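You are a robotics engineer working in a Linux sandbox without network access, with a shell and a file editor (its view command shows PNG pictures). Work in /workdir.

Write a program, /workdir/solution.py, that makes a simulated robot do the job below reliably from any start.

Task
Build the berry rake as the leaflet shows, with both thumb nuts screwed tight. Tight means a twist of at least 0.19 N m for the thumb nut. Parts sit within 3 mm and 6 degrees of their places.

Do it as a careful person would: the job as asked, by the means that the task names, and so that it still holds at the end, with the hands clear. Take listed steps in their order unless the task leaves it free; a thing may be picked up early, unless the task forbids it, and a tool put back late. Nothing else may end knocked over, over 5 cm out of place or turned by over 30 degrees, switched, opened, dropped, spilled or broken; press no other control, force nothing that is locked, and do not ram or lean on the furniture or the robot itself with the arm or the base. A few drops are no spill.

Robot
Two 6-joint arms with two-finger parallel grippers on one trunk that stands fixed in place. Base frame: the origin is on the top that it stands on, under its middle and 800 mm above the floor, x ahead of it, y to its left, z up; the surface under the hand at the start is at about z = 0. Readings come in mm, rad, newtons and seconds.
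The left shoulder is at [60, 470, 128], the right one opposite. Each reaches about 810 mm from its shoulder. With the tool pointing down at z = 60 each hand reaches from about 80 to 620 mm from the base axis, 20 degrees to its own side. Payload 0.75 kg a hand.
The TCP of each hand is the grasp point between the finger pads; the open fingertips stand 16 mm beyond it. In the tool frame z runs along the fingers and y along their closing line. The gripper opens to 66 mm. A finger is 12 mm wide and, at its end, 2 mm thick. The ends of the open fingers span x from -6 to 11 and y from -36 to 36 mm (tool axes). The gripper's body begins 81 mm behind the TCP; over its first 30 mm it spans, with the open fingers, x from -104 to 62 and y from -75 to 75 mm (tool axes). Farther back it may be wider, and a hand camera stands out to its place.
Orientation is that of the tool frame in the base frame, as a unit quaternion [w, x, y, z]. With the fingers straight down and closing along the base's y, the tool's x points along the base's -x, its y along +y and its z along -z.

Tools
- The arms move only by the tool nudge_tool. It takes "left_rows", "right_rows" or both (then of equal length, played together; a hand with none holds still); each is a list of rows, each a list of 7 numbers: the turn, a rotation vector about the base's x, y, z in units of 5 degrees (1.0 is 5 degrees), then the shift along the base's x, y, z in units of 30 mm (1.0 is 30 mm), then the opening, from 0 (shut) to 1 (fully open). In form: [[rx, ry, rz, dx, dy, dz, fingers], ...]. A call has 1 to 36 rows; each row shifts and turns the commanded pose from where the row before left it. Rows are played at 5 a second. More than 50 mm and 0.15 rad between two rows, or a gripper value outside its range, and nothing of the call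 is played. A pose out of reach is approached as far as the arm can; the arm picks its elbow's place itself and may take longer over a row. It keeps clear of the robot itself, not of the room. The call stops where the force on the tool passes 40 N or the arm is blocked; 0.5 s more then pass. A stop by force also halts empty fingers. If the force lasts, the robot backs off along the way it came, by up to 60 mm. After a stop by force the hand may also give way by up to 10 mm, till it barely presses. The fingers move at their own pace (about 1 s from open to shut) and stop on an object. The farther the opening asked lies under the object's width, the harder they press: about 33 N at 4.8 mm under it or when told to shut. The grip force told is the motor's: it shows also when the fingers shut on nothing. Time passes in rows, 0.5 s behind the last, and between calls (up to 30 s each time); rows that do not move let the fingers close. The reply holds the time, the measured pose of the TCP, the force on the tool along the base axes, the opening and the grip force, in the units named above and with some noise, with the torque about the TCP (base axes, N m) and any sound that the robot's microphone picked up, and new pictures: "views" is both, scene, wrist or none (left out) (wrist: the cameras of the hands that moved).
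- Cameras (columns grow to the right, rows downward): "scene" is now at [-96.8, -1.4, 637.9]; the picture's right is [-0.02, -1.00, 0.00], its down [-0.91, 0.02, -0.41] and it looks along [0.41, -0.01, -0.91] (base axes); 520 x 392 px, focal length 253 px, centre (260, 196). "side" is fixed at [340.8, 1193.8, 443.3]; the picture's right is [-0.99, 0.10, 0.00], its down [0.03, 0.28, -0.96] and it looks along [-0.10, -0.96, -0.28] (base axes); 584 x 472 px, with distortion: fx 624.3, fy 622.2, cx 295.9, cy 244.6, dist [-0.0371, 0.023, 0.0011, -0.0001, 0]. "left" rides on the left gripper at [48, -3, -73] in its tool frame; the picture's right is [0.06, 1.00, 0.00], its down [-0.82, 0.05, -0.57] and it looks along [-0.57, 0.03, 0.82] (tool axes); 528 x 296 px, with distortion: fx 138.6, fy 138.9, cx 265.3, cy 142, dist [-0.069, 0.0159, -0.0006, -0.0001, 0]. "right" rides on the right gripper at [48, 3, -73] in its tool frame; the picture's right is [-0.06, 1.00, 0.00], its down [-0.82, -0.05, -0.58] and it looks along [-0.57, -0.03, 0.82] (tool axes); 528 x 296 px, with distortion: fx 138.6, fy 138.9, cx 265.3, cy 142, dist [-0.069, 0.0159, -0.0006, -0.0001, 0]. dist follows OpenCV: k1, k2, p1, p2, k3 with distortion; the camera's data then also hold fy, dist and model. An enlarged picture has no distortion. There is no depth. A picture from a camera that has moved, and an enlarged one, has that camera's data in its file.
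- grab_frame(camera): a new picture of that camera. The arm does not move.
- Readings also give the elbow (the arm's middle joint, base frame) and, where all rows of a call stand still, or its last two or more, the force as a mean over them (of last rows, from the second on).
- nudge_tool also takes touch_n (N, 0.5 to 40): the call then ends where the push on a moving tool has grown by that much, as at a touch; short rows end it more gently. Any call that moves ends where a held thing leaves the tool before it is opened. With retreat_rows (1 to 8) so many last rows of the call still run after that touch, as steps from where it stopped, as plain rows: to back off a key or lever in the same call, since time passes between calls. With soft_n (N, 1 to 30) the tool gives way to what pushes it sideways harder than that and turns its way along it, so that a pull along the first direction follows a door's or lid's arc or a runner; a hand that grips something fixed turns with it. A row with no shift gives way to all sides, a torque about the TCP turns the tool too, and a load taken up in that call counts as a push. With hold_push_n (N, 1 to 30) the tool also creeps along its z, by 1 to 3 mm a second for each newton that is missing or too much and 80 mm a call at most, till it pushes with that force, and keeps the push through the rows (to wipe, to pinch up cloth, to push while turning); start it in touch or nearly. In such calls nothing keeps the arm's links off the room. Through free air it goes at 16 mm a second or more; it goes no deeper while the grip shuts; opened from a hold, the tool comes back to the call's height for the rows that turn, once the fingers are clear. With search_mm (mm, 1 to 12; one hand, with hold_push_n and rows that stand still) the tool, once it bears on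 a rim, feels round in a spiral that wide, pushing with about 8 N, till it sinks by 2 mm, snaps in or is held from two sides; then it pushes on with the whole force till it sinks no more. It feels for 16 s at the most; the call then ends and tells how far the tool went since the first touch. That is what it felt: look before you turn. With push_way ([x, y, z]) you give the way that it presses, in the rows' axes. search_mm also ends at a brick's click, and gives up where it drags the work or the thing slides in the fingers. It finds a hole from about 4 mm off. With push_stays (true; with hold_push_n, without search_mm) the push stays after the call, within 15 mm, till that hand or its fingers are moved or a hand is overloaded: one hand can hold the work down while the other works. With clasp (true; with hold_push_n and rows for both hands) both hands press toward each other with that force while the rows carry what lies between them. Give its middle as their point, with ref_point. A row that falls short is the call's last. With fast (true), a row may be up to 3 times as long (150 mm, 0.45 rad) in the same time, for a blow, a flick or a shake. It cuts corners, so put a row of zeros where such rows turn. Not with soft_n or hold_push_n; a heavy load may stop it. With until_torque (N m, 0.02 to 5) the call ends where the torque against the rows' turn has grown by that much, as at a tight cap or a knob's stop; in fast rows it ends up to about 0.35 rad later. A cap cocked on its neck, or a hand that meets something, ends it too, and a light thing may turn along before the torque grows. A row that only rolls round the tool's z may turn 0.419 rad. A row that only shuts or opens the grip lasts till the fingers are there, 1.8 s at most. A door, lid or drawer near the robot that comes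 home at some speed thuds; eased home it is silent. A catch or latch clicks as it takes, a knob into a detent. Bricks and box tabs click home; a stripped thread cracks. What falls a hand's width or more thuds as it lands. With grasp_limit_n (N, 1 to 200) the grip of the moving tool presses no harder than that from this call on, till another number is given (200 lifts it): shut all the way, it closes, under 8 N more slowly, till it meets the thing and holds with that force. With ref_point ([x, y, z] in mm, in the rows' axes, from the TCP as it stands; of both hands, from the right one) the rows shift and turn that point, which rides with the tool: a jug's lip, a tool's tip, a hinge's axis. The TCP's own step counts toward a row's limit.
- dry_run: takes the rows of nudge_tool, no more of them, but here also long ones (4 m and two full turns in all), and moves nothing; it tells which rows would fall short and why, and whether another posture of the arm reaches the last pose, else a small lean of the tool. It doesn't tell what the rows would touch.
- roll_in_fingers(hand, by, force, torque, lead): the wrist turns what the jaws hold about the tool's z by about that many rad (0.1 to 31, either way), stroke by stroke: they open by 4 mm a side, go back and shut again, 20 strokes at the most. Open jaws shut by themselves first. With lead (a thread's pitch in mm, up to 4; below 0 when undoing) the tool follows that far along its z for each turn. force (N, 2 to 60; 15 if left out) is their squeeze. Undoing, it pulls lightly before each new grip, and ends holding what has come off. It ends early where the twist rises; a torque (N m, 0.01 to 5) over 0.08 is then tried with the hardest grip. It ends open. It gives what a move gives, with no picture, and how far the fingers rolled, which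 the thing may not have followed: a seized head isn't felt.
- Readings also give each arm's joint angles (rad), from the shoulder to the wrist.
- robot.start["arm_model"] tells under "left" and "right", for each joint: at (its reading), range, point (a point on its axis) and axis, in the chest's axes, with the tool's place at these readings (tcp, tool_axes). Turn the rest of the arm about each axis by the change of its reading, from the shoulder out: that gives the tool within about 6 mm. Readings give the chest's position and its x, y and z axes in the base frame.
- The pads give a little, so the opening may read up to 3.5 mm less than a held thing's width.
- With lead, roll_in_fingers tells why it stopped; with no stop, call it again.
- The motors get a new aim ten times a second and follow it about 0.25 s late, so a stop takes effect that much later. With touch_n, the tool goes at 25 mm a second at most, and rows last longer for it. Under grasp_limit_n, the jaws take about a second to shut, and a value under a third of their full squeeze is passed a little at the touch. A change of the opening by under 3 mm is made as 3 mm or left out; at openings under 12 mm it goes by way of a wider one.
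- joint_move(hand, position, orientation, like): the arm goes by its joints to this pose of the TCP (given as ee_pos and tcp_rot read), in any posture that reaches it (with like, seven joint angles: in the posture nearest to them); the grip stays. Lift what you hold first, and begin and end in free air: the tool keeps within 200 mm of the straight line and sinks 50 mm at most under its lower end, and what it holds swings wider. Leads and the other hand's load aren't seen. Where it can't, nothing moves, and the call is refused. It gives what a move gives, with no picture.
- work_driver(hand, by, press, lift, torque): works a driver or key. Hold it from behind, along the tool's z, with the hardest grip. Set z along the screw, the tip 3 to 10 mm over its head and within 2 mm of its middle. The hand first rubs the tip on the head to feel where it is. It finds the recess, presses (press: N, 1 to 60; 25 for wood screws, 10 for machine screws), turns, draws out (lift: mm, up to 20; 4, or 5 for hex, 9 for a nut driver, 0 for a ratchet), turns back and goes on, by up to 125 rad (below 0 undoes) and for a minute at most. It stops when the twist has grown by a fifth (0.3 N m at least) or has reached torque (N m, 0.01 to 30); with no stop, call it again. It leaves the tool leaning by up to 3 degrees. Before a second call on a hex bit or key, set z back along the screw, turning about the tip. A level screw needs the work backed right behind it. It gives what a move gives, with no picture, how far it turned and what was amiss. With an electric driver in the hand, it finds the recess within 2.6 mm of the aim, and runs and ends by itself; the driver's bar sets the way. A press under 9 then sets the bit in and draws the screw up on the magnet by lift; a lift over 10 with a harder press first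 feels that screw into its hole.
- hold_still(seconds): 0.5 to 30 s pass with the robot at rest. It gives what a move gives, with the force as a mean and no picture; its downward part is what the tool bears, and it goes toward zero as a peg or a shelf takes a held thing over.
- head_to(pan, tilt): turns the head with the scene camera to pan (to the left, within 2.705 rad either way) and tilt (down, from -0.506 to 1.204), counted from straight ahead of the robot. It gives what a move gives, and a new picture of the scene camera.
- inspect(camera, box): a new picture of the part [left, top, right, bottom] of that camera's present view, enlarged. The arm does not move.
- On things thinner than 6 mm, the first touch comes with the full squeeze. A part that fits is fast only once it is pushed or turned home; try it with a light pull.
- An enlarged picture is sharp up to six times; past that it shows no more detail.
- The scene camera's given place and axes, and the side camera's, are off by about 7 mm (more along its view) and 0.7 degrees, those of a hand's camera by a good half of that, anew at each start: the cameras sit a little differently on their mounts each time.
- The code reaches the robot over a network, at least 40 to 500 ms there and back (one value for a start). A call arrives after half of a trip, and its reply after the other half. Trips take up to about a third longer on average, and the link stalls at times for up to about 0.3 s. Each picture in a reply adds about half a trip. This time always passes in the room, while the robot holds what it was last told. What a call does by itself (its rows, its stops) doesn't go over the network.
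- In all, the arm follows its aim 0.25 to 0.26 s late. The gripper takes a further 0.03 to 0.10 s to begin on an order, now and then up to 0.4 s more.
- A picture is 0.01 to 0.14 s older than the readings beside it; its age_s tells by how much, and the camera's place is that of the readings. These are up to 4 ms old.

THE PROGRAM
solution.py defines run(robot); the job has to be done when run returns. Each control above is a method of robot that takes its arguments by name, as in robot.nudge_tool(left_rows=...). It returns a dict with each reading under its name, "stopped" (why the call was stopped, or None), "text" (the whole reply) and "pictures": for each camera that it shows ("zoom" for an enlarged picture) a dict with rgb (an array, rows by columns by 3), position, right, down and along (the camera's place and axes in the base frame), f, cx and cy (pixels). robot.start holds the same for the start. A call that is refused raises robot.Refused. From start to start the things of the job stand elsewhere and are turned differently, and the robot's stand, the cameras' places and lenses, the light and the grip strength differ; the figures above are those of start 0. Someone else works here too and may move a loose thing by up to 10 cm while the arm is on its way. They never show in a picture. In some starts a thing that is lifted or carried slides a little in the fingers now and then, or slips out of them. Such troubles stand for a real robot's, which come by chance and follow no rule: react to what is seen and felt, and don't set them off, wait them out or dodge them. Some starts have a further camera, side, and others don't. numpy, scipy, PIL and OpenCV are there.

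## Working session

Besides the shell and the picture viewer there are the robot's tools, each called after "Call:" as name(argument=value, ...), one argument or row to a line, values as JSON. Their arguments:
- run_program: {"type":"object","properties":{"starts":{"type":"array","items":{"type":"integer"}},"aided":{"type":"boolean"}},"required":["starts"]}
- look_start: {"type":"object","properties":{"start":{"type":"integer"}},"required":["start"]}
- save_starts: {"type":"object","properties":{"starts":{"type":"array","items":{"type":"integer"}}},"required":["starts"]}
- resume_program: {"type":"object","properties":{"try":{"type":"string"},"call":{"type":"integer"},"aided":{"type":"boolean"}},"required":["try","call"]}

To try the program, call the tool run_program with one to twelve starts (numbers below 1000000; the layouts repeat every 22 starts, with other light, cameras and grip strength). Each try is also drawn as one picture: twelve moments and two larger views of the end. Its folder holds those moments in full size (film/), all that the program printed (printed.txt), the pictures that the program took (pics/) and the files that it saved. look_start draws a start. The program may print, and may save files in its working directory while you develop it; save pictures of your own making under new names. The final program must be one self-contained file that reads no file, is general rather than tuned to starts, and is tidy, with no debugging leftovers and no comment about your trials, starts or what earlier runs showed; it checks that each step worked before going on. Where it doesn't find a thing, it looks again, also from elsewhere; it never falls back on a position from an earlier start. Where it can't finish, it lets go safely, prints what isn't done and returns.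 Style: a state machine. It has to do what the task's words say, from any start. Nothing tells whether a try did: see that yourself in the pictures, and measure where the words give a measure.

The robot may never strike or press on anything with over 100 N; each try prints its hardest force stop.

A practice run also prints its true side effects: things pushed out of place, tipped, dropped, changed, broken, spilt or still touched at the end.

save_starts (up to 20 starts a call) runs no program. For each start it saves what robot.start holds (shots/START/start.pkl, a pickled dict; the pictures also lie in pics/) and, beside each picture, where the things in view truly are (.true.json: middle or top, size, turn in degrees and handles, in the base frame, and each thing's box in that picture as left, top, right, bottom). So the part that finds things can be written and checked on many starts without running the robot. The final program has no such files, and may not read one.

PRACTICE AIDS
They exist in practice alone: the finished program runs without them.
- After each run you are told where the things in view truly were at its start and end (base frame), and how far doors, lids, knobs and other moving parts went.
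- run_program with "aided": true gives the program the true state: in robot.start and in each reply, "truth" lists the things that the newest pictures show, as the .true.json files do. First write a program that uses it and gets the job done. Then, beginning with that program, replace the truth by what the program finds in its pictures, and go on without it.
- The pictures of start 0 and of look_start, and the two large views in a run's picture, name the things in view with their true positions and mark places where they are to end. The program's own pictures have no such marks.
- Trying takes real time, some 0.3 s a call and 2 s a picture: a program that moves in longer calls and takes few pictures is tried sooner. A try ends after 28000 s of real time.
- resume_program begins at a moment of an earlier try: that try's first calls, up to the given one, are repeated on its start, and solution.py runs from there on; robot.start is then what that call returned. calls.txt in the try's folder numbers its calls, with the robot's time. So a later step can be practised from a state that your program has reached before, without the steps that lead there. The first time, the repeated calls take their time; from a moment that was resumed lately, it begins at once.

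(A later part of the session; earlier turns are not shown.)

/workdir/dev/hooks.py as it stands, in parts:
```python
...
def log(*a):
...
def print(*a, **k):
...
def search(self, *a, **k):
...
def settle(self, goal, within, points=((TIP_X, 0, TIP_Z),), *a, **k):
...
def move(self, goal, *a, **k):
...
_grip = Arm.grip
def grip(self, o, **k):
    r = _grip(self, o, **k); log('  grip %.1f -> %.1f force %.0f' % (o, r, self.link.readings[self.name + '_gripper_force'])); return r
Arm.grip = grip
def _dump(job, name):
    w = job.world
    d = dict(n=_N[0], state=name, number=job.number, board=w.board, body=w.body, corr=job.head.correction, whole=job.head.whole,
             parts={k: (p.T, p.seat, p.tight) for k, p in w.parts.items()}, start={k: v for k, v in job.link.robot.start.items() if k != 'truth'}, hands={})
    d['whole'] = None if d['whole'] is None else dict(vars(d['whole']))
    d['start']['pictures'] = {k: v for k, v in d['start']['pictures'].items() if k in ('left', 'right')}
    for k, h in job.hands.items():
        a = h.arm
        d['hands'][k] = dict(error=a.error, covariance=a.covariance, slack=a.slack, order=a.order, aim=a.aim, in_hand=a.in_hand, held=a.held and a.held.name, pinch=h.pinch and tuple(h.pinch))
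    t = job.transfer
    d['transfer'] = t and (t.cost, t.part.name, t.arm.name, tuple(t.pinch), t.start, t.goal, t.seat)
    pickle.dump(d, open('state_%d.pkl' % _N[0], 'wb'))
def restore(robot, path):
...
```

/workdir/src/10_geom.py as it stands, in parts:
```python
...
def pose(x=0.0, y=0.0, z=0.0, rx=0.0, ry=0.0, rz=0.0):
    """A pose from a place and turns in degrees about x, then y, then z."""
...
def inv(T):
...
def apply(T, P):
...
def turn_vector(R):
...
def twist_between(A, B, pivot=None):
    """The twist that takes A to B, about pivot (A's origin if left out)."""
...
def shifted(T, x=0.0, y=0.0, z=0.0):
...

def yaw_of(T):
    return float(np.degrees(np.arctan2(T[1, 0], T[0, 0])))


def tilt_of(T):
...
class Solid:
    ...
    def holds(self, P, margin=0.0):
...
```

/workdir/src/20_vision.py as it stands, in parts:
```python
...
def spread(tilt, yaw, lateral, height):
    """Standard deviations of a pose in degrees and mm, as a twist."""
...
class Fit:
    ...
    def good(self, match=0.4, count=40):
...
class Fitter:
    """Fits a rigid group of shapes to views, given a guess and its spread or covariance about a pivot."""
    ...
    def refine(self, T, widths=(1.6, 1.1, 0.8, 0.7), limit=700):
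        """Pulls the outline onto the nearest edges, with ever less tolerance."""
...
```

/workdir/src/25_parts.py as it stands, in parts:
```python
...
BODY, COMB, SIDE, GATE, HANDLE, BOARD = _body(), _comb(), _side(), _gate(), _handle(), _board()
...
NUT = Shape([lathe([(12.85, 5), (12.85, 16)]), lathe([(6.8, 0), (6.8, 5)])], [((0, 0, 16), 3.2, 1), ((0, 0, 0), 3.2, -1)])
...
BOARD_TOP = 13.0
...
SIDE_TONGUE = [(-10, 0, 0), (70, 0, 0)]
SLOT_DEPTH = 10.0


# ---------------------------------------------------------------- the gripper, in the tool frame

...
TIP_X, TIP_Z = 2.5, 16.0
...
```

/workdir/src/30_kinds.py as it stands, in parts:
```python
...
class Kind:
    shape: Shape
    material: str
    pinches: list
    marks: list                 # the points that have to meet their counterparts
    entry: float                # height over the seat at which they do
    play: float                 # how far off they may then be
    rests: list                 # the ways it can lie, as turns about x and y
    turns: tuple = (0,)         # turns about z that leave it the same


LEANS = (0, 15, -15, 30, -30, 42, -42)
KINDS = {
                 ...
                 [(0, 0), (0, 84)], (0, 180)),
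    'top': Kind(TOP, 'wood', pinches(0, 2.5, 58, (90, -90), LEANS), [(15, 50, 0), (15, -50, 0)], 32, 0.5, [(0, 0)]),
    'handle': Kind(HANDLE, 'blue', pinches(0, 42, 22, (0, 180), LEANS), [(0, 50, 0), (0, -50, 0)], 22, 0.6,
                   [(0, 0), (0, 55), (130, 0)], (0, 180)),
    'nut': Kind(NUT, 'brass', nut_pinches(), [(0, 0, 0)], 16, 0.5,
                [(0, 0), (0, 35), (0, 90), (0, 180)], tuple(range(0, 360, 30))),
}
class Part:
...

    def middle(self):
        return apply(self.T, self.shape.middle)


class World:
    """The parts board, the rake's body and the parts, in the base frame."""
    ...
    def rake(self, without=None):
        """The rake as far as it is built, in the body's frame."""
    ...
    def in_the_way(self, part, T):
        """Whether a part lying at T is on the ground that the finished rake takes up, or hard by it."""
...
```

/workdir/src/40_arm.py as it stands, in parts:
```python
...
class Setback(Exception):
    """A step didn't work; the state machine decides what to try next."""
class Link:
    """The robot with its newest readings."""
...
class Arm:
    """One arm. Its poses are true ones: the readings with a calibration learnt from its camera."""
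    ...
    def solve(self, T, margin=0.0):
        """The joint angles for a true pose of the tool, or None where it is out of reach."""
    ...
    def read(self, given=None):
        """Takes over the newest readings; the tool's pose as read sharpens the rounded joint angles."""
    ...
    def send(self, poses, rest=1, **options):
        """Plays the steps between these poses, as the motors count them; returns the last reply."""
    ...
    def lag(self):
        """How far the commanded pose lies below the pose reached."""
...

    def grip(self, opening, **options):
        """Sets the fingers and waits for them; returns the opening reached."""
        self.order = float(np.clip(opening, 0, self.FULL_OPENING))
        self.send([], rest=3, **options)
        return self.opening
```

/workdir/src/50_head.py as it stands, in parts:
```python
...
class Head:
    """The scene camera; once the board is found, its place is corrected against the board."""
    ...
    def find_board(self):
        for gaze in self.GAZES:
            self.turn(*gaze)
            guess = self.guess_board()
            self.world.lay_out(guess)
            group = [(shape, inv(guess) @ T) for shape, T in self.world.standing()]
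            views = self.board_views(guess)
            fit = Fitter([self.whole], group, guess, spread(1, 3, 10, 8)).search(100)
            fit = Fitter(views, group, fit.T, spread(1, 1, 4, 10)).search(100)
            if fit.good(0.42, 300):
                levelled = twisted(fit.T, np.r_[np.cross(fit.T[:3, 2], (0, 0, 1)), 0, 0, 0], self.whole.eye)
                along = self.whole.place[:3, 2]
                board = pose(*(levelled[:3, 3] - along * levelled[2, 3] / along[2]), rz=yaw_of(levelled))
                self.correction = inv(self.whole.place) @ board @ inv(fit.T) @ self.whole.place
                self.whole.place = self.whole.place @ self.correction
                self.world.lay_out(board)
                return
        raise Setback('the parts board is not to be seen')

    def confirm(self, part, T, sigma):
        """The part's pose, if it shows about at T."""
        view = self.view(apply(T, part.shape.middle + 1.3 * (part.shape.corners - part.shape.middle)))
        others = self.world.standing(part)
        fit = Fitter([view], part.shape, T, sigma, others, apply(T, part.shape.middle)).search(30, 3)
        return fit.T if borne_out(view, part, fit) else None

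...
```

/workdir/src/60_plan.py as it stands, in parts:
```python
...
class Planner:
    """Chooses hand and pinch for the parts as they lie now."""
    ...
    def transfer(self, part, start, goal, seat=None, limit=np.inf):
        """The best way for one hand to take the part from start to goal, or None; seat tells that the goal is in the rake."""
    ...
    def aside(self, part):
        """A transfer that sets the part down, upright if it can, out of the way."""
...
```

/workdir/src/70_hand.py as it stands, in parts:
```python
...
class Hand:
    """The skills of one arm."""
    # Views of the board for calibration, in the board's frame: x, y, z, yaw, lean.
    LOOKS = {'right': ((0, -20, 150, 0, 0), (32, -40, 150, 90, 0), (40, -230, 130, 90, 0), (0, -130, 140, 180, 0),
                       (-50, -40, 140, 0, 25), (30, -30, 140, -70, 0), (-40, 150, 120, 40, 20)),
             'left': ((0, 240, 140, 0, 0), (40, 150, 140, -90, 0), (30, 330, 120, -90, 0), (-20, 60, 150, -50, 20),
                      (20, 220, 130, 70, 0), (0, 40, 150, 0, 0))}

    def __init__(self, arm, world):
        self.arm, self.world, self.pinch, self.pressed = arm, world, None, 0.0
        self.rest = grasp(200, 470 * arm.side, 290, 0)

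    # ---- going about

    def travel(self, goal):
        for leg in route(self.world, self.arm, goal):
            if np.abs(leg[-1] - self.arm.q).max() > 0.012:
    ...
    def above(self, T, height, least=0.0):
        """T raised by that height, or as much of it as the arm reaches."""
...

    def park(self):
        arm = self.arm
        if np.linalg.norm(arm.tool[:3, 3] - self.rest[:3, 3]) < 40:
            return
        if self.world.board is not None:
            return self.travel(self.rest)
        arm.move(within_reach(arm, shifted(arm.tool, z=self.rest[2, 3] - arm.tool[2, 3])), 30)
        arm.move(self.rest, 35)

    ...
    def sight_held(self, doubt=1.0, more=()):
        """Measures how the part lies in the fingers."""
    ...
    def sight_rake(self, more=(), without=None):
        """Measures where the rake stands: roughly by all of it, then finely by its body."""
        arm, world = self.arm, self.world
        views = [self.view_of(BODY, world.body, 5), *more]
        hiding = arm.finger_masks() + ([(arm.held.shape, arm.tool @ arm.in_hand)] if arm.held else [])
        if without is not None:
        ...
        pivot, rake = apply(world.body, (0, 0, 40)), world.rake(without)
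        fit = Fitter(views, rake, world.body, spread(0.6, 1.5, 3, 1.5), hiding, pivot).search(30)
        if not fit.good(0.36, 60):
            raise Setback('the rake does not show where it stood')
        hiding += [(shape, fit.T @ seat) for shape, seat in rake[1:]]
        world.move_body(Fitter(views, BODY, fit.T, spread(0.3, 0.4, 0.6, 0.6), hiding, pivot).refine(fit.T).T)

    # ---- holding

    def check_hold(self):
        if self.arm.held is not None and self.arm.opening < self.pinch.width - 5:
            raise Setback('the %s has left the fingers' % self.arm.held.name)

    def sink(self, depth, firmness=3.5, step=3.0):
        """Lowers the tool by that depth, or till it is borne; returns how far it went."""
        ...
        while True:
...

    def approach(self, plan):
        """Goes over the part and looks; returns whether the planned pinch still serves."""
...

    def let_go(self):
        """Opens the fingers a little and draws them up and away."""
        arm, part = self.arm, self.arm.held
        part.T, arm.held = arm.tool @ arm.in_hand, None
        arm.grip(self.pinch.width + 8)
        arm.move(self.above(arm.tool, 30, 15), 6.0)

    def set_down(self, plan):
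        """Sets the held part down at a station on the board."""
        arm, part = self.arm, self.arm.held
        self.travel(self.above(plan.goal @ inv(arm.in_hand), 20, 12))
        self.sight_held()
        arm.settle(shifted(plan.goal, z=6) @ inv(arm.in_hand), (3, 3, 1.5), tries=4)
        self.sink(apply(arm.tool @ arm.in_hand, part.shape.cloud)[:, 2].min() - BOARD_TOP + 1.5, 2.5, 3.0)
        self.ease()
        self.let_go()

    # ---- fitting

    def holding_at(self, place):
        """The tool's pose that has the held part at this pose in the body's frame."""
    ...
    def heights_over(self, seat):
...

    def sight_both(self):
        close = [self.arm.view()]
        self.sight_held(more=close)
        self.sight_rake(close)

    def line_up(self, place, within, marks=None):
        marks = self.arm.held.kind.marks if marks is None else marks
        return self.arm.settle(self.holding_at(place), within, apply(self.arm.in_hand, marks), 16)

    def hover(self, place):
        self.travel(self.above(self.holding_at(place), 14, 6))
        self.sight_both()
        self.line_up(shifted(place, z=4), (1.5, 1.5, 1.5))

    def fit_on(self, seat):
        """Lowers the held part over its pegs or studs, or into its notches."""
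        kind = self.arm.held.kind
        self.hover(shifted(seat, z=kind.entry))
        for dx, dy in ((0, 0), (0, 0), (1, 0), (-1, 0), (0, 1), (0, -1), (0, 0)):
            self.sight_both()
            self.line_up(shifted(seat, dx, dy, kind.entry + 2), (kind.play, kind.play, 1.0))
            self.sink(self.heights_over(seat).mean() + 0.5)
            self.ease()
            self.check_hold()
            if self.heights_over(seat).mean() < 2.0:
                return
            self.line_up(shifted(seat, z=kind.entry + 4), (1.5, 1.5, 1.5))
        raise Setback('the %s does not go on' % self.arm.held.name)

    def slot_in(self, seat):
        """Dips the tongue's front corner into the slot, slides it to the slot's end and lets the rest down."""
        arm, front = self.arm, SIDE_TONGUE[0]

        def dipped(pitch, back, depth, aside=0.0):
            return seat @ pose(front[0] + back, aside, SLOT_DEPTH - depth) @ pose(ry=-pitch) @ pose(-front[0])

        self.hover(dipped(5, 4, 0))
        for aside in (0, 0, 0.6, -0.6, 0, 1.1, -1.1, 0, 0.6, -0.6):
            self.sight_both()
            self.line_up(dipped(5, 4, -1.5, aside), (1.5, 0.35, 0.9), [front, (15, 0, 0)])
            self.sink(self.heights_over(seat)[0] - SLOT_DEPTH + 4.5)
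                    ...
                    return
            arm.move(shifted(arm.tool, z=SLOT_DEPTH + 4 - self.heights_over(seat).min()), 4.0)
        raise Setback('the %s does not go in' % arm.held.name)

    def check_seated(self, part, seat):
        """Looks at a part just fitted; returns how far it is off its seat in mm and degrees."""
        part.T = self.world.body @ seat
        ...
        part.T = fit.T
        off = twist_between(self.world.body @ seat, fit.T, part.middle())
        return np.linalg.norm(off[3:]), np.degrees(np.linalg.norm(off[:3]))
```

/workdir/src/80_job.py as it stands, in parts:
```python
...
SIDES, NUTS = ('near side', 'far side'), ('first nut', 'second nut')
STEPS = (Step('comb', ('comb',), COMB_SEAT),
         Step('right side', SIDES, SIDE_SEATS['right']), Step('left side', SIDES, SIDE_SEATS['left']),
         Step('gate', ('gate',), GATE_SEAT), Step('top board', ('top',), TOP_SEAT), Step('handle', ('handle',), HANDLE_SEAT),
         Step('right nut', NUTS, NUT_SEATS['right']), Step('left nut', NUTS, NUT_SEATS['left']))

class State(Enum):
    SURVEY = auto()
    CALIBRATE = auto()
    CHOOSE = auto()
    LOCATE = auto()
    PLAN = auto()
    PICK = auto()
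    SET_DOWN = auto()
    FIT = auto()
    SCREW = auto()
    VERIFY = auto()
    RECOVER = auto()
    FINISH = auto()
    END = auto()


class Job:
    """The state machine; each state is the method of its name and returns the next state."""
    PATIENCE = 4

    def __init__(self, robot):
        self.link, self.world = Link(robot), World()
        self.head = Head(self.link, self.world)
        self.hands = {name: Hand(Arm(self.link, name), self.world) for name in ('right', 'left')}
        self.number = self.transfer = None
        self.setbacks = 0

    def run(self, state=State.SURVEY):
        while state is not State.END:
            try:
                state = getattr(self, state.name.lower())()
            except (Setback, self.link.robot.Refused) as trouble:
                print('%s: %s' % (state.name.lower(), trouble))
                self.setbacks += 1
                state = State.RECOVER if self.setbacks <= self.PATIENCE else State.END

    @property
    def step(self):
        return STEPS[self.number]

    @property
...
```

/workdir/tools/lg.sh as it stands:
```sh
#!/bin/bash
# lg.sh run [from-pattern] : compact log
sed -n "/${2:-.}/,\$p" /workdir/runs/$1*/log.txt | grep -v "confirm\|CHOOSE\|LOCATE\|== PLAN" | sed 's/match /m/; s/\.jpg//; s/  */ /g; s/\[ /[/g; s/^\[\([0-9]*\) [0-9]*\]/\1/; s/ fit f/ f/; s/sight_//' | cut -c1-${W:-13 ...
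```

View /tmp/o.png

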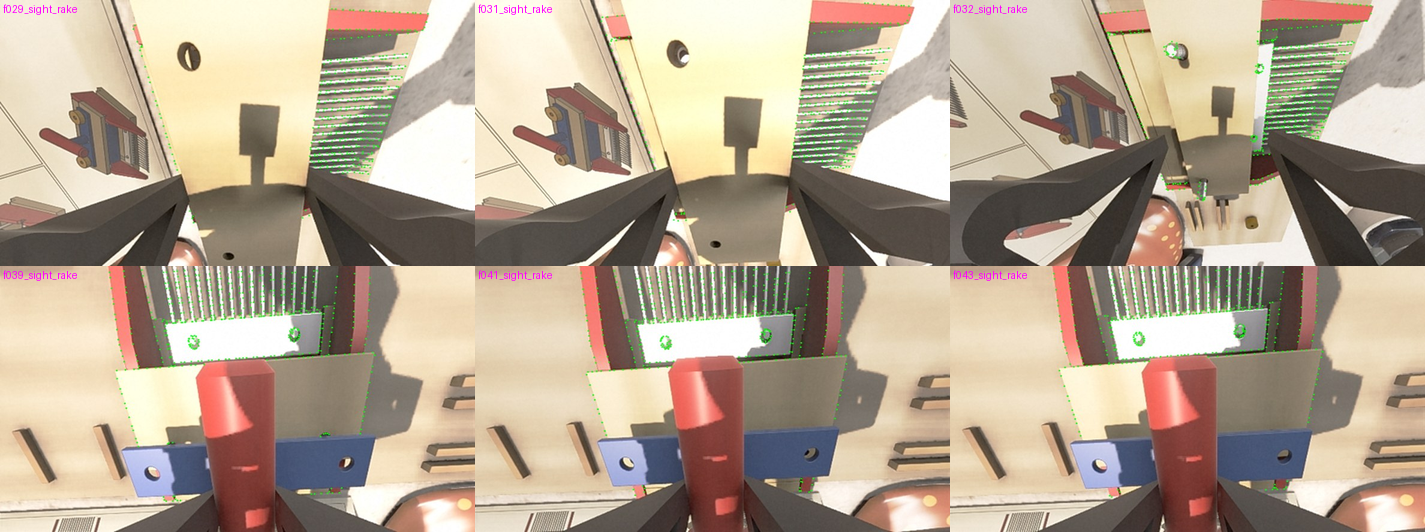

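```bash
cd /workdir; python3 - <<'EOF'
import re
def sub(path, old, new, count=1):
    s=open(path).read()
    assert old in s, (path, old[:60])
    open(path,'w').write(s.replace(old,new,count))

sub('src/10_geom.py', '''def yaw_of(T):''', '''def levelled(T, z):
    """T set upright at that height."""
    return pose(T[0, 3], T[1, 3], z, rz=yaw_of(T))


def yaw_of(T):''')
s=open('src/50_head.py').read().replace('levelled = twisted','upright = twisted').replace('board = pose(*(levelled[:3, 3] - along * levelled[2, 3] / along[2]), rz=yaw_of(levelled))','board = levelled(shifted(upright, *(-along * upright[2, 3] / along[2])), 0)')
open('src/50_head.py','w').write(s)

sub('src/25_parts.py','SLOT_DEPTH = 10.0\n','SLOT_DEPTH = 10.0\nTHREAD_LENGTH, THREAD_PITCH = 5.0, 1.0\nTIGHT = 0.19\n')

sub('src/30_kinds.py','''    turns: tuple = (0,)         # turns about z that leave it the same
''','''    turns: tuple = (0,)         # turns about z that leave it the same
    peek: float = 0.0           # how far in front of its seat it is held so as not to hide the studs
    proud: float = 0.0          # height over the seat at which it comes to rest
''')
sub('src/30_kinds.py',"32, 0.5, [(0, 0)]),","32, 0.5, [(0, 0)],\n                peek=60),")
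sub('src/30_kinds.py',"(130, 0)], (0, 180)),","(130, 0)], (0, 180), peek=32),")
sub('src/30_kinds.py',"tuple(range(0, 360, 30))),","tuple(range(0, 360, 30)), proud=THREAD_LENGTH),")

sub('src/40_arm.py','''    def grip(self, opening''','''    def roll(self, angle, pace=8.0, **options):
        """Turns the wrist alone, by so many degrees a row; returns why it was stopped, if it was."""
        rows = int(np.ceil(abs(angle) / pace))
        poses = [self.aim @ pose(rz=turn) for turn in np.linspace(0, angle, rows + 1)]
        self.slack[5] = np.sign(angle)
        return self.send(poses, **options)['stopped']

    def grip(self, opening''')

sub('src/50_head.py','''    def confirm(self''','''    def find_rake(self):
        """Looks for the rake where it stood, and then all around."""
        world = self.world
        guess, loose = levelled(world.body, BOARD_TOP), [(p.shape, p.T) for p in world.parts.values() if p.loose()]
        for wide in (False, True):
            if wide:
                view = self.view(apply(guess, [(x, y, 0) for x in (-230, 160) for y in (-190, 190)]))
                guess = Fitter([view], world.rake(), guess, spread(0.3, 15, 50, 0.5), loose).search(300, 12).T
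            view = self.view(apply(guess, [(x, y, z) for x in (-135, 70) for y in (-90, 90) for z in (0, 100)]))
            fit = Fitter([view], world.rake(), guess, spread(0.3, 3, 6, 0.7), loose).search()
            if fit.good(0.45, 100):
                return world.move_body(levelled(fit.T, BOARD_TOP))
        raise Setback('the rake is not to be seen')

    def confirm(self''')
sub('src/30_kinds.py','''    def middle(self):''','''    def loose(self):
        """Whether it is known to lie somewhere outside the rake."""
        return self.T is not None and self.seat is None

    def middle(self):''')

p='src/70_hand.py'
sub(p,"self.arm, self.world, self.pinch, self.pressed = arm, world, None, 0.0\n","self.arm, self.world, self.pinch = arm, world, None\n        self.pressed, self.drag = 0.0, 3.0\n")
sub(p,'''        fit = Fitter(views, rake, world.body, spread(0.6, 1.5, 3, 1.5), hiding, pivot).search(30)
''','''        fit = Fitter(views, rake, levelled(world.body, BOARD_TOP), spread(0.4, 1.5, 3, 0.7), hiding, pivot).search(30)
''')
sub(p,'''        world.move_body(Fitter(views, BODY, fit.T, spread(0.3, 0.4, 0.6, 0.6), hiding, pivot).refine(fit.T).T)
''','''        world.move_body(Fitter(views, BODY, levelled(fit.T, BOARD_TOP), spread(0.15, 0.4, 0.6, 0.25), hiding, pivot).refine(fit.T).T)
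''')
s=open(p).read()
a=s.index('    def sink('); b=s.index('    def approach(')
s=s[:a]+'''    def sink(self, depth, firmness=8.0, step=3.0):
        """Lowers the tool by that depth, or till it is borne with so many newtons beyond the joints' drag."""
        arm = self.arm
        start, short, free = arm.tool, 0.0, None
        while start[2, 3] - arm.tool[2, 3] < depth - 0.6:
            gone = start[2, 3] - arm.tool[2, 3]
            down = min(step, depth - gone + 0.3)
            arm.move(shifted(start, z=-gone - down))
            went = start[2, 3] - arm.tool[2, 3] - gone
            if went > 0.6 * down:
                short, free = 0.0, arm.lag() if arm.force[2] < self.drag + 2.5 else free
                self.drag += 0.25 * np.clip(arm.force[2] - self.drag, -2, 1)
            else:
                short += down - went
            self.pressed = short if free is None else max(0.0, arm.lag() - free)
            if short > 10 or (short > 2.5 and arm.force[2] > self.drag + firmness):
                break

    def ease(self):
        """Takes back the push that the last sinking built up."""
        if self.pressed > 1:
            self.arm.send([self.arm.aim, shifted(self.arm.aim, z=self.pressed + 1)])
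            self.arm.slack *= 0.5
        self.pressed = 0.0

'''+s[b:]
s=s.replace("- BOARD_TOP + 1.5, 2.5, 3.0)","- BOARD_TOP + 1.5, 4.0)")
a=s.index('    def sight_both('); b=s.index('    def slot_in(')
s=s[:a]+'''    def sight_both(self):
        close = [self.arm.view()]
        self.sight_held(more=close)
        self.sight_rake(close)

    def line_up(self, place, within, marks=None):
        marks = self.arm.held.kind.marks if marks is None else marks
        return self.arm.settle(self.holding_at(place), within, apply(self.arm.in_hand, marks), 16)

    def hover(self, place):
        """Brings the held part just over a place in the rake and measures both anew."""
        peek = self.arm.held.kind.peek
        self.travel(self.above(self.holding_at(shifted(place, x=-peek)), 14, 6))
        self.sight_both()
        if peek:
            self.arm.move(self.above(self.holding_at(place), 14, 6), 10.0)
        self.line_up(shifted(place, z=4), (1.5, 1.5, 1.5))
        (self.sight_held if peek else self.sight_both)()

    def fit_on(self, seat):
        """Lowers the held part over its pegs or studs, or into its notches."""
        kind = self.arm.held.kind
        for dx, dy in ((0, 0), (0, 0), (1, 0), (-1, 0), (0, 1), (0, -1)):
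            self.hover(shifted(seat, z=kind.entry))
            self.line_up(shifted(seat, dx, dy, kind.entry + 2), (kind.play, kind.play, 1.0))
            self.sink(self.heights_over(seat).mean() - kind.proud + 1.5)
            self.ease()
            self.check_hold()
            self.sight_held()
            if self.heights_over(seat).mean() < kind.proud + 2.0:
                return
            self.arm.move(shifted(self.arm.tool, z=kind.entry + 8 - self.heights_over(seat).min()), 4.0)
        raise Setback('the %s does not go on' % self.arm.held.name)

'''+s[b:]
s=s.replace('''        for aside in (0, 0, 0.6, -0.6, 0, 1.1, -1.1, 0, 0.6, -0.6):
            self.sight_both()
''','''        for aside in (0, 0, 0.6, -0.6, 0, 1.1, -1.1, 0, 0.6, -0.6):
''').replace('''self.heights_over(seat).min()), 4.0)
        raise Setback('the %s does not go in' ''','''self.heights_over(seat).min()), 4.0)
            self.sight_both()
        raise Setback('the %s does not go in' ''')
s=s.replace('''    def let_go(self):
        """Opens the fingers a little and draws them up and away."""
        arm, part = self.arm, self.arm.held
        part.T, arm.held = arm.tool @ arm.in_hand, None
        arm.grip(self.pinch.width + 8)
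        arm.move(self.above(arm.tool, 30, 15), 6.0)
''','''    def let_go(self):
        """Opens the fingers a little and draws them up and away."""
        arm = self.arm
        if arm.held is not None:
            arm.held.T, arm.held = arm.tool @ arm.in_hand, None
        if arm.order < arm.opening:
            arm.grip(max(arm.opening + 9, 20))
        arm.move(self.above(arm.tool, 30, 15), 6.0)

    def draw_back(self):
        """After a setback: goes up with what it still holds, or else with open fingers."""
        arm = self.arm
        self.ease()
        if arm.held is not None and not self.holds():
            arm.held = None
        if arm.held is None:
            return self.let_go()
        arm.move(self.above(arm.tool, 30, 5), 5.0)
''')
s=s.replace('''    def check_hold(self):
        if self.arm.held is not None and self.arm.opening < self.pinch.width - 5:
''','''    def holds(self):
        return self.arm.opening > self.pinch.width - 5

    def check_hold(self):
        if self.arm.held is not None and not self.holds():
''')
s+='''
    # ---- screwing

    def nut_grip(self, seat, height, turn=0.0):
        """The tool's pose round a nut that far over its seat, so many degrees before the middle of a stroke; None if out of reach."""
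        for yaw in (-90 * self.arm.side, 90 * self.arm.side):
            middle = self.world.body @ pose(*seat[:3, 3], rz=yaw) @ pose(z=8 + 0.8 * height + TIP_Z, ry=180)
            if all(self.arm.solve(shifted(middle, z=up) @ pose(rz=end)) is not None for up, end in ((0, 32), (22, -32))):
                return middle @ pose(rz=-turn)
        return None

    def reach_round(self, nut):
        """Looks at a nut on its stud and brings the open fingers round it; returns its height over the seat."""
        arm, seat = self.arm, nut.seat
        arm.order = self.ROUND_NUT
        self.travel(self.above(self.nut_grip(seat, THREAD_LENGTH), 30, 18))
        off = self.check_seated(nut, seat)
        if np.hypot(*off[3:5]) > 2.5 or not -2 < off[5] < THREAD_LENGTH + 2.5:
            raise Setback('the %s is not on its stud' % nut.name)
        height = float(np.clip(off[5], 0, THREAD_LENGTH))
        tool = shifted(self.nut_grip(seat, height), *off[3:5])
        arm.settle(shifted(tool, z=14), (1, 1, 2), [(0, 0, TIP_Z)])
        arm.settle(tool, (1.2, 1.2, 1), [(0, 0, TIP_Z)], 6)
        return height

    def stroke(self, seat, height, sweep, torque, press):
        """Turns the nut clockwise once, by an angle that keeps the fingers off the handle; True where the torque ends it."""
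        arm = self.arm
        start = self.nut_grip(seat, height, sweep / 2)
        arm.roll(np.degrees(turn_vector(inv(arm.tool) @ start)[2]), rest=0)
        arm.settle(start, (3.5, 3.5, 1.5), [(0, 0, TIP_Z)], 3)
        if abs(arm.grip(0) - self.ON_NUT) > 2.5:
            raise Setback('the fingers shut to %.1f mm on the nut' % arm.opening)
        if press:
            self.sink(4, press, 2.0)
        stopped = arm.roll(sweep, 3.0 if press else 7.5, until_torque=torque)
        if stopped:
            self.pressed = 0.0
        self.ease()
        arm.grip(self.ROUND_NUT)
        if stopped and 'torque' not in stopped:
            raise Setback('the wrist was stopped: %s' % stopped)
        return bool(stopped)

    def run_down(self, nut):
        """Screws the nut down till it bears; the loose rake doesn't yet turn with it."""
        height = self.reach_round(nut)
        for done in range(int((height / THREAD_PITCH + 2.5) * 6)):
            if self.stroke(nut.seat, max(0.0, height - done * THREAD_PITCH / 6), 60, 0.08, 0):
                return
        raise Setback('the %s does not come to bear' % nut.name)

    def tighten(self, nut, torque):
        """Turns the nut up to the torque, pressing the rake onto the board meanwhile."""
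        if not any(self.stroke(nut.seat, 0.0, 30, torque, 8.0) for _ in range(3)):
            raise Setback('the %s does not come tight' % nut.name)
'''
s=s.replace('''(20, 220, 130, 70, 0), (0, 40, 150, 0, 0))}
''','''(20, 220, 130, 70, 0), (0, 40, 150, 0, 0))}
    ON_NUT, ROUND_NUT = 24.8, 31.0
''')
s=s.replace('''returns how far it is off its seat in mm and degrees."""''','''returns the twist by which it is off its seat."""''')
s=s.replace('''        off = twist_between(self.world.body @ seat, fit.T, part.middle())
        return np.linalg.norm(off[3:]), np.degrees(np.linalg.norm(off[:3]))
''','''        return twist_between(self.world.body @ seat, fit.T, part.middle())
''')
open(p,'w').write(s)

p='src/80_job.py'
s=open(p).read()
a=s.index('class State(')
s=s[:a]+'''class State(Enum):
    SURVEY = auto()
    CALIBRATE = auto()
    CHOOSE = auto()
    LOCATE = auto()
    PLAN = auto()
    PICK = auto()
    SET_DOWN = auto()
    FIT = auto()
    VERIFY = auto()
    SCREW = auto()
    RECOVER = auto()
    FINISH = auto()
    END = auto()


class Job:
    """The state machine; each state is the method of its name and returns the next state."""
    PATIENCE = 4

    def __init__(self, robot):
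        self.link, self.world = Link(robot), World()
        self.head = Head(self.link, self.world)
        self.hands = {name: Hand(Arm(self.link, name), self.world) for name in ('right', 'left')}
        self.number = self.transfer = None
        self.setbacks = 0

    def run(self, state=State.SURVEY):
        while state is not State.END:
            try:
                state = getattr(self, state.name.lower())()
            except (Setback, self.link.robot.Refused) as trouble:
                print('%s: %s' % (state.name.lower(), trouble))
                self.setbacks += 1
                state = State.RECOVER if self.setbacks <= self.PATIENCE and self.number is not None else State.END

    @property
    def step(self):
        return STEPS[self.number]

    @property
    def hand(self):
        return self.hands[self.transfer.arm.name]

    def fitted(self, step):
        """The part that sits at this step's seat, if any."""
        for name in step.parts:
            part = self.world.parts[name]
            if part.seat is not None and np.allclose(part.seat[:3, 3], step.seat[:3, 3], atol=1):
                return part
        return None

    def done(self, step):
        part = self.fitted(step)
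        return part is not None and (part.tight or part.shape is not NUT)

    def candidates(self):
        """The parts that may serve for the present step."""
        taken = [self.fitted(step) for step in STEPS[:self.number]]
        return [self.world.parts[name] for name in self.step.parts if self.world.parts[name] not in taken]

    def park(self, but=None):
        for hand in self.hands.values():
            if hand is not but:
                hand.park()

    def survey(self):
        self.park()
        self.head.find_board()
        for name in ('comb',) + NUTS:
            self.world.parts[name].T = self.head.search(self.world.parts[name])
        return State.CALIBRATE

    def calibrate(self):
        for hand in reversed(self.hands.values()):
            hand.calibrate()
            hand.park()
        return State.CHOOSE

    def choose(self):
        number = next((n for n, step in enumerate(STEPS) if not self.done(step)), None)
        if number != self.number:
            self.number, self.setbacks = number, 0
        if number is None:
            return State.FINISH
        return State.LOCATE if self.fitted(self.step) is None else State.SCREW

    def locate(self):
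        """Makes sure of where the parts for this step lie, and of the loose ones that could be in their way."""
        self.park()
        wanted = self.candidates()
        loose = [self.world.parts[name] for name in NUTS if self.number < 3]
        missing = []
        for part in wanted + loose:
            if part.seat is None:
                seen = None if part.T is None else self.head.confirm(part, part.T, spread(2, 2, 2, 2))
                if seen is None:
                    part.T = None
                    missing.append(part)
        for part in missing:
            part.T = self.head.search(part)
        if all(part.T is None for part in wanted):
            raise Setback('no %s is to be seen' % self.step.name)
        return State.PLAN

    def plan(self):
        world = self.world
        planner = Planner(world, [hand.arm for hand in self.hands.values()])
        wanted = [part for part in self.candidates() if part.T is not None]
        blocking = [part for part in world.parts.values()
                    if part.loose() and part not in wanted and part.shape is NUT and world.in_the_way(part, part.T)]
        self.transfer = blocking and planner.aside(blocking[0]) or planner.step(wanted, self.step.seat)
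        if self.transfer is None:
            raise Setback('no grip serves for the %s' % self.step.name)
        return State.PICK

    def pick(self):
        self.park(but=self.hand)
        if not self.hand.approach(self.transfer):
            return State.PLAN
        self.hand.pick(self.transfer)
        return State.SET_DOWN if self.transfer.seat is None else State.FIT

    def set_down(self):
        self.hand.set_down(self.transfer)
        return State.CHOOSE

    def fit(self):
        (self.hand.slot_in if self.transfer.part.shape is SIDE else self.hand.fit_on)(self.transfer.seat)
        self.hand.let_go()
        return State.VERIFY

    def verify(self):
        part, seat = self.transfer.part, self.transfer.seat
        off = self.hand.check_seated(part, shifted(seat, z=part.kind.proud))
        distance, turn = np.linalg.norm(off[3:]), np.degrees(np.linalg.norm(off[:3]))
        print('the %s sits %.1f mm and %.1f degrees off its place' % (part.name, distance, turn))
        if distance > 2.5 or turn > (8 if part.shape is NUT else 4):
            raise Setback('the %s is not home' % part.name)
        part.seat = seat
        return State.CHOOSE

    def screw(self):
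        nut = self.fitted(self.step)
        able = [hand for hand in self.hands.values() if hand.nut_grip(nut.seat, THREAD_LENGTH) is not None]
        if not able:
            raise Setback('no hand reaches the %s' % self.step.name)
        hand = min(able, key=lambda hand: np.linalg.norm(hand.arm.tool[:3, 3] - nut.middle()))
        self.park(but=hand)
        hand.run_down(nut)
        hand.tighten(nut, TIGHT + (0.04 if self.setbacks == 0 else 0.015))
        hand.let_go()
        off = hand.check_seated(nut, nut.seat)
        print('the %s is tight, %.1f mm over its place' % (self.step.name, off[5]))
        if off[5] > 1.5:
            raise Setback('the %s has stuck short of the handle' % self.step.name)
        nut.tight = True
        return State.CHOOSE

    def recover(self):
        """Gets the hands clear, finds the rake again and goes on with what is still held."""
        for hand in self.hands.values():
            if not hand.parked():
                hand.draw_back()
        self.park()
        self.head.find_rake()
        if self.transfer is None or self.hand.arm.held is None:
            return State.CHOOSE
        return State.SET_DOWN if self.transfer.seat is None else State.FIT

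    def finish(self):
        self.park()
        return State.END


def run(robot):
    Job(robot).run()
'''
open(p,'w').write(s)
sub('src/70_hand.py','''    def park(self):
        arm = self.arm
        if np.linalg.norm(arm.tool[:3, 3] - self.rest[:3, 3]) < 40:
''','''    def parked(self):
        return np.linalg.norm(self.arm.tool[:3, 3] - self.rest[:3, 3]) < 40

    def park(self):
        arm = self.arm
        if self.parked():
''')
sub('dev/hooks.py','def _dump(job, name):','''_roll = Arm.roll
def roll(self, angle, *a, **k):
    q = self.q[5]; r = _roll(self, angle, *a, **k)
    if k.get('until_torque', 0) > 0.1 or r: log('  roll %.0f went %.0f' % (angle, np.degrees(self.q[5] - q)), k, 'M', self.link.readings[self.name + '_moment'][2], 'F', self.force, 'open', self.opening, 'z %.1f' % self.tool[2, 3], bool(r))
    return r
Arm.roll = roll
_mb = World.move_body
def move_body(self, T):
    _mb(self, T); log('  body', T[:3, 3].round(1), 'yaw %.1f tilt %.1f' % (yaw_of(T), tilt_of(T)))
World.move_body = move_body
def _dump(job, name):''')
sub('dev/hooks.py',"    r = _grip(self, o, **k); log(","    r = _grip(self, o, **k)\n    if sys._getframe(1).f_code.co_name == 'stroke': return r\n    log(")
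sub('dev/hooks.py',"self.link.readings[self.name + '_gripper_force'])); return r","self.link.readings[self.name + '_gripper_force'])); return r")
EOF
cat > dev/x1.py <<'EOF'
def run(robot):
    job, st = restore(robot, '/workdir/runs/012_start16/state_311.pkl')
    job.run(st)
EOF
./build.sh dev/hooks.py dev/x1.py
```

```text
(no output)
```

Call:
resume_program(
  try="012_start16",
  call=311,
)

```text
start 16: the program ran to its end; ended at 1738 s after 679 calls; force stops 0; side effects: none; picture: runs/018_start16/film.png
truly, at the start (base frame, mm): steel comb middle [263.0, -105.0, 20.0], turned -90.0 degrees; red side middle [383.0, -15.0, 41.0], turned -90.0 degrees; red side middle [328.0, -15.0, 41.0], turned -90.0 degrees; blue gate middle [223.0, -405.0, 30.0], turned -90.0 degrees; top board middle [363.0, -427.0, 28.0], turned -90.0 degrees; rake handle middle [346.0, -555.0, 42.0], turned 0.0 degrees; thumb nut middle [175.0, -82.0, 10.0], turned -19.0 degrees; thumb nut middle [271.0, -16.0, 21.0], turned 47.0 degrees; measuring jug middle [475.0, 440.0, 73.0], turned 0.0 degrees; plant label middle [328.0, 435.0, 1.0], turned -90.0 degrees; ball of twine middle [316.0, 347.0, 35.0], turned -96.0 degrees; dry leaf middle [426.0, 639.0, 2.0], turned -48.0 degrees; potting scoop middle [220.0, 346.0, 21.0], turned -91.0 degrees; measuring spoon middle [510.0, 306.0, 4.0], turned -25.0 degrees; small spray bottle trigger middle [280.0, -714.0, 180.0], turned to -0.0 degrees (shut 0.0, open 20.0); mycorrhizae pouch middle [459.0, 178.0, 54.0], turned -121.0 degrees
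truly, at the end (base frame, mm): steel comb middle [260.0, -236.0, 30.0], turned -148.0 degrees; red side middle [340.0, -241.0, 51.0], turned -58.0 degrees; red side middle [229.0, -310.0, 51.0], turned -58.0 degrees; blue gate middle [293.0, -284.0, 60.0], turned -148.0 degrees; top board middle [301.0, -302.0, 84.0], turned -147.0 degrees; rake handle middle [310.0, -315.0, 118.0], turned -147.0 degrees; thumb nut middle [352.0, -289.0, 103.0], turned 170.0 degrees; thumb nut middle [267.0, -342.0, 102.0], turned 172.0 degrees; small spray bottle middle [270.0, -685.0, 112.0], turned 110.0 degrees; potting scoop middle [220.0, 346.0, 21.0], turned -91.0 degrees; ball of twine middle [316.0, 347.0, 35.0], turned -96.0 degrees; rake body middle [301.0, -303.0, 62.0], turned -148.0 degrees; plant label middle [328.0, 435.0, 1.0], turned -90.0 degrees; measuring jug middle [475.0, 440.0, 73.0], turned 0.0 degrees; rake parts board middle [298.0, -255.0, 15.0], turned -90.0 degrees; grow bag rim middle [129.0, 836.0, 193.0]
truly, parts that move: small spray bottle trigger turns from 0 (shut) to 20 (open) degrees: -0 at the start, -0 to -0 on the way, -0 at the end
[767] screw: the fingers shut to 0.0 mm on the nut
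[817] screw: the fingers shut to 0.0 mm on the nut
[877] screw: the fingers shut to 0.0 mm on the nut
[946] screw: the fingers shut to 0.0 mm on the nut
```

```bash
cd /workdir; tools/lg.sh 018 | grep -v "_held\|_part" | awk '/ sink /{printf "%s ", $3"/"$NF; s=1; next} s{print ""; s=0} {print}' | cut -c1-200
```

```text
315 == PICK top right cost 3.3 lean 0 yaw 90 ->[323.46 -259.05 78.31]
323 grip 0.0 -> 56.8 force 33
325 == FIT 
331 f006_rake m0.68 n 336 [-0.17 0.29 -0.02 -0.4 0.06 -0.48]
331 body [322.9 -259.1 12.9] yaw 0.3 tilt 0.2
338 settle True 3 [[-0.2, 0.0, -0.8], [0.3, 0.0, -0.8]]
3.0>0.1/2.] 3.0>3.4/3.] 3.0>3.1/2.] 3.0>1.8/2.] 3.0>3.0/2.] 3.0>3.4/2.] 3.0>2.8/3.] 3.0>2.4/4.] 3.0>3.5/3.] 3.0>3.4/2.] 3.0>2.1/2.] 3.0>3.3/4.] 2.7>1.0/7.] 1.8>0.1/13.] 
355 grip 65.8 -> 66.0 force 0
356 == VERIFY 
358 f009_rake m0.70 n 915 [0.03 0.25 0.13 0.15 0.38 -0.25]
358 body [322.9 -258.8 12.8] yaw 0.6 tilt 0.1
358 f010_check_seated m0.70 n 141 [0.09 0.07 -0.1 -0.59 0.36 -0.43]
358 PRINT the top sits 0.8 mm and 0.2 degrees off its place
362 == PICK handle right cost 0.0 lean 0 yaw 90 ->[337.43 -258.59 88.8 ]
371 grip 0.0 -> 20.8 force 33
373 == FIT 
379 f016_rake m0.54 n 672 [0.04 -0.27 -0.12 0.2 0.13 0.48]
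379 body [323.2 -258.7 13. ] yaw 0.6 tilt 0.0
385 settle True 2 [[-0.2, -0.0, -0.4], [-0.2, -0.0, -0.1]]
3.0>1.4/0.] 3.0>1.6/2.] 3.0>2.0/3.] 3.0>2.9/2.] 3.0>2.1/3.] 3.0>3.9/3.] 3.0>2.6/0.] 3.0>3.6/0.] 3.0>-0.0/6.] 3.0>-0.0/12.] 
404 f020_rake m0.53 n 649 [0. -0.18 0.2 -2.97 -1.27 0.41]
404 body [320.4 -260. 13.1] yaw 0.8 tilt 0.0
416 settle True 8 [[0.2, -0.1, 0.2], [0.3, -0.1, 0.2]]
3.0>1.1/1.] 3.0>2.4/1.] 3.0>2.4/2.] 3.0>4.1/2.] 3.0>1.8/2.] 3.0>2.6/2.] 3.0>3.6/2.] 3.0>2.6/2.] 3.0>3.0/1.] 2.5>0.9/6.] 1.6>0.2/7.] 1.4>0.1/10.] 
431 grip 29.8 -> 29.8 force 0
432 == VERIFY 
434 f023_rake m0.57 n 865 [0.11 -0.35 -0. 0.14 0.29 0.48]
434 body [320.5 -259.5 13. ] yaw 0.8 tilt 0.0
434 f024_check_seated m0.68 n 250 [0.09 0.05 0.1 -0.39 0.31 0.22]
434 PRINT the handle sits 0.5 mm and 0.1 degrees off its place
439 == PICK second nut right cost 0.0 lean 0 yaw 91 ->[335.72 -309.39 94.98]
450 grip 0.0 -> 24.4 force 33
452 == FIT 
458 f031_rake m0.64 n 564 [-0.28 0.11 0.04 -0.61 -0.65 0.36]
458 body [319.9 -260.3 12.9] yaw 0.9 tilt 0.1
462 f033_rake m0.63 n 537 [-0.32 0.02 -0.12 0.03 0.18 0.14]
462 body [319.9 -260.3 12.9] yaw 0.9 tilt 0.1
467 settle True 5 [[0.4, -0.4, -0.7]]
3.0>1.9/2.] 3.0>2.8/1.] 3.0>2.1/3.] 3.0>3.4/2.] 3.0>2.0/5.] 2.0>0.1/6.] 1.9>0.0/12.] 
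477 grip 33.4 -> 33.2 force 0
478 == VERIFY 
480 f035_rake m0.54 n 575 [-0.27 -0.02 -0.33 0.14 0.03 0.02]
480 body [319.9 -260.4 12.9] yaw 0.7 tilt 0.0
480 f036_check_seated m0.74 n 61 [-0.25 0.24 -0.1 0.01 0.11 0.29]
480 PRINT the second nut sits 0.3 mm and 0.4 degrees off its place
480 == SCREW 
484 f037_rake m0.59 n 805 [-0.13 0.51 -0.02 -0.16 0.06 0.69]
484 body [319.8 -260.4 13. ] yaw 0.7 tilt 0.1
484 f038_check_seated m0.79 n 61 [-0.07 0.42 -0.13 0.41 0.16 4.8 ]
541 settle False 3 [[0.7, 0.5, 0.1]]
644 STOPPED nudge_tool stopped in row 3 (right hand): the torque grew by the amount asked; the commanded pose is now the measured 
644 roll 60 went 4 {'until_torque': 0.08} M -0.21 F [-0.9 0.2 1. ] open 24.4 z 117.7 True
2.0>0.0/10.] 2.0>0.0/13.] 
650 roll 30 went 30 {'until_torque': 0.23} M 0.15 F [-2.6 -2.2 6.6] open 24.4 z 115.8 False
2.0>-0.0/8.] 2.0>0.1/13.] 
658 STOPPED nudge_tool stopped in row 6 (right hand): the torque grew by the amount asked; the commanded pose is now the measured 
658 roll 30 went 16 {'until_torque': 0.23} M -0.17 F [1.6 0.5 1.7] open 24.4 z 119.4 True
660 grip 40.4 -> 40.4 force 0
663 f039_rake m0.53 n 746 [-0.03 0.41 -1.18 2.73 -1.31 0.56]
663 body [322.2 -261.8 12.9] yaw -0.4 tilt 0.1
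663 f040_check_seated m0.74 n 60 [0.02 0.19 -0.03 0.07 -0.06 -0.23]
663 PRINT the right nut is tight, -0.2 mm over its place
667 == PICK first nut right cost 0.0 lean 0 yaw -4 ->[337.12 -211.79 94.82]
673 grip 33.5 -> 33.4 force 0
678 settle True 4 [[0.9, -0.5, -0.3]]
679 grip 0.0 -> 24.4 force 33
681 == FIT 
687 f046_rake m0.61 n 803 [0.32 -0.06 0.28 0.18 0.7 -0.09]
687 body [322. -261.1 13. ] yaw -0.2 tilt 0.0
691 f048_rake m0.60 n 770 [0.4 -0.16 0.19 0.49 0.32 -0.11]
691 body [322.1 -260.9 13. ] yaw -0.1 tilt 0.0
695 settle True 4 [[-0.4, 0.2, -0.0]]
3.0>-0.3/2.] 3.0>2.5/2.] 3.0>2.4/3.] 3.0>3.2/1.] 3.0>2.4/3.] 3.0>2.5/6.] 2.1>0.1/11.] 2.0>-0.0/9.] 2.0>0.1/12.] 
707 grip 33.2 -> 33.2 force 0
708 == VERIFY 
710 f050_rake m0.59 n 643 [-0.22 -0.1 0.12 -0.43 0.49 -0.66]
710 body [321.5 -260.7 12.9] yaw -0.0 tilt 0.1
710 f051_check_seated m0.75 n 61 [-0.12 -0.05 -0.05 0.49 0.19 0.25]
710 PRINT the first nut sits 0.6 mm and 0.1 degrees off its place
710 == SCREW 
714 f052_rake m0.55 n 681 [-0.28 0.05 -0.05 0.18 0.22 -0.28]
714 body [321.5 -260.7 12.9] yaw -0.1 tilt 0.1
714 f053_check_seated m0.70 n 61 [-0.12 0.07 -0.3 0.35 0.1 5.37]
767 PRINT screw: the fingers shut to 0.0 mm on the nut
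767 == RECOVER 
772 f054_find_rake m0.21 n 658 [-0.07 0.01 -1.59 -0.42 -1.32 -0. ]
773 f055_find_rake m0.60 n 661 [-0.12 -0.07 -13.89 1.5 -14.41 -0.32]
774 f056_find_rake m0.58 n 666 [-0.04 0.08 -0.04 0.05 -0.19 -0.44]
774 body [323. -275.3 13. ] yaw -14.0 tilt 0.0
774 == SCREW 
778 f057_rake m0.58 n 687 [-0.21 0.32 -0.16 -0.52 0.44 -0.07]
778 body [322.5 -274.9 13. ] yaw -14.3 tilt 0.1
778 f058_check_seated m0.62 n 61 [-0.09 -0.27 0.21 0.08 0.07 3.43]
817 PRINT screw: the fingers shut to 0.0 mm on the nut
817 == RECOVER 
822 f059_find_rake m0.24 n 683 [-0.01 0.11 -3.62 -3.38 -2.05 0.08]
823 f060_find_rake m0.69 n 663 [0.07 -0.02 -15.98 -1.5 -13.27 -0.16]
824 f061_find_rake m0.61 n 659 [-0.04 0.02 -0.04 -0.01 -0.01 -0.05]
824 body [321. -288.2 13. ] yaw -30.3 tilt 0.0
824 == SCREW 
828 f062_rake m0.59 n 687 [-0.09 0.35 -0.18 -0.31 0.03 0.26]
828 body [320.7 -288.2 13. ] yaw -30.6 tilt 0.1
828 f063_check_seated m0.75 n 61 [-0.16 0.07 -0.14 0.01 0.05 2.44]
877 PRINT screw: the fingers shut to 0.0 mm on the nut
877 == RECOVER 
882 f064_find_rake m0.59 n 651 [0.14 0.01 -11.89 -4.44 -11.73 -0.08]
882 body [316.3 -299.9 13. ] yaw -42.5 tilt 0.0
882 == SCREW 
886 f065_rake m0.61 n 713 [0.11 0.34 -0.06 -0.41 -0.05 0.32]
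886 body [316. -300.1 13. ] yaw -42.6 tilt 0.1
886 f066_check_seated m0.72 n 61 [-0.2 -0.15 -0.06 -0.05 -0.07 1.23]
895 settle False 7 [[1.1, 0.2, -0.4]]
924 STOPPED nudge_tool stopped in row 5 (right hand): the torque grew by the amount asked; the commanded pose is now the measured 
924 roll 60 went 32 {'until_torque': 0.08} M -0.18 F [-0.7 1.5 0.9] open 24.2 z 119.2 True
2.0>0.1/8.] 2.0>0.1/13.] 
931 roll 30 went 30 {'until_torque': 0.20500000000000002} M 0.23 F [0.7 -3.2 6.6] open 24.2 z 117.3 False
2.0>-0.0/6.] 2.0>0.0/7.] 2.0>-0.0/9.] 2.0>0.2/12.] 
942 roll 30 went 30 {'until_torque': 0.20500000000000002} M 0.22 F [1.6 -0.7 7.3] open 22.8 z 118.3 False
946 PRINT screw: the fingers shut to 0.0 mm on the nut
946 == RECOVER 
951 f067_find_rake m0.25 n 666 [0.11 -0.02 -4.51 -12.88 -1.06 -0.05]
952 f068_find_rake m0.63 n 669 [0.08 -0.03 -15.11 -17.68 -7.01 -0.13]
953 f069_find_rake m0.59 n 672 [0.09 -0.04 -0.11 0.2 0.08 -0.05]
953 body [298.5 -307.1 13. ] yaw -57.8 tilt 0.0
953 == SCREW 
957 f070_rake m0.56 n 677 [0.13 0.26 -0.03 -0.2 0.09 -0.08]
957 body [298.2 -307.1 13. ] yaw -58.0 tilt 0.1
957 f071_check_seated m0.66 n 61 [-0.3 -0.2 0.06 0.02 -0.06 -0.11]
965 settle False 7 [[1.2, 0.6, -0.7]]
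968 STOPPED nudge_tool stopped in row 3 (right hand): the torque grew by the amount asked; the commanded pose is now the measured 
968 roll 60 went 5 {'until_torque': 0.08} M -0.16 F [1.5 0.4 2.1] open 24.4 z 119.4 True
2.0>0.1/7.] 2.0>0.1/14.] 
974 roll 30 went 30 {'until_torque': 0.20500000000000002} M 0.19 F [0.3 -1. 7.6] open 24.8 z 118.6 False
2.0>0.0/10.] 2.0>-0.0/9.] 2.0>-0.0/13.] 
982 STOPPED nudge_tool stopped in row 6 (right hand): the torque grew by the amount asked; the commanded pose is now the measured 
982 roll 30 went 14 {'until_torque': 0.20500000000000002} M -0.1 F [2.5 0.9 2.5] open 24.4 z 116.8 True
984 grip 40.4 -> 40.4 force 0
987 f072_rake m0.54 n 614 [0.17 0.35 0.1 0.66 0.79 0.04]
987 body [298.8 -306.3 13. ] yaw -58.1 tilt 0.1
987 f073_check_seated m0.65 n 61 [-0.1 -0.25 -0.02 -0.11 -0.19 0.25]
987 PRINT the left nut is tight, 0.3 mm over its place
987 == FINISH 
```

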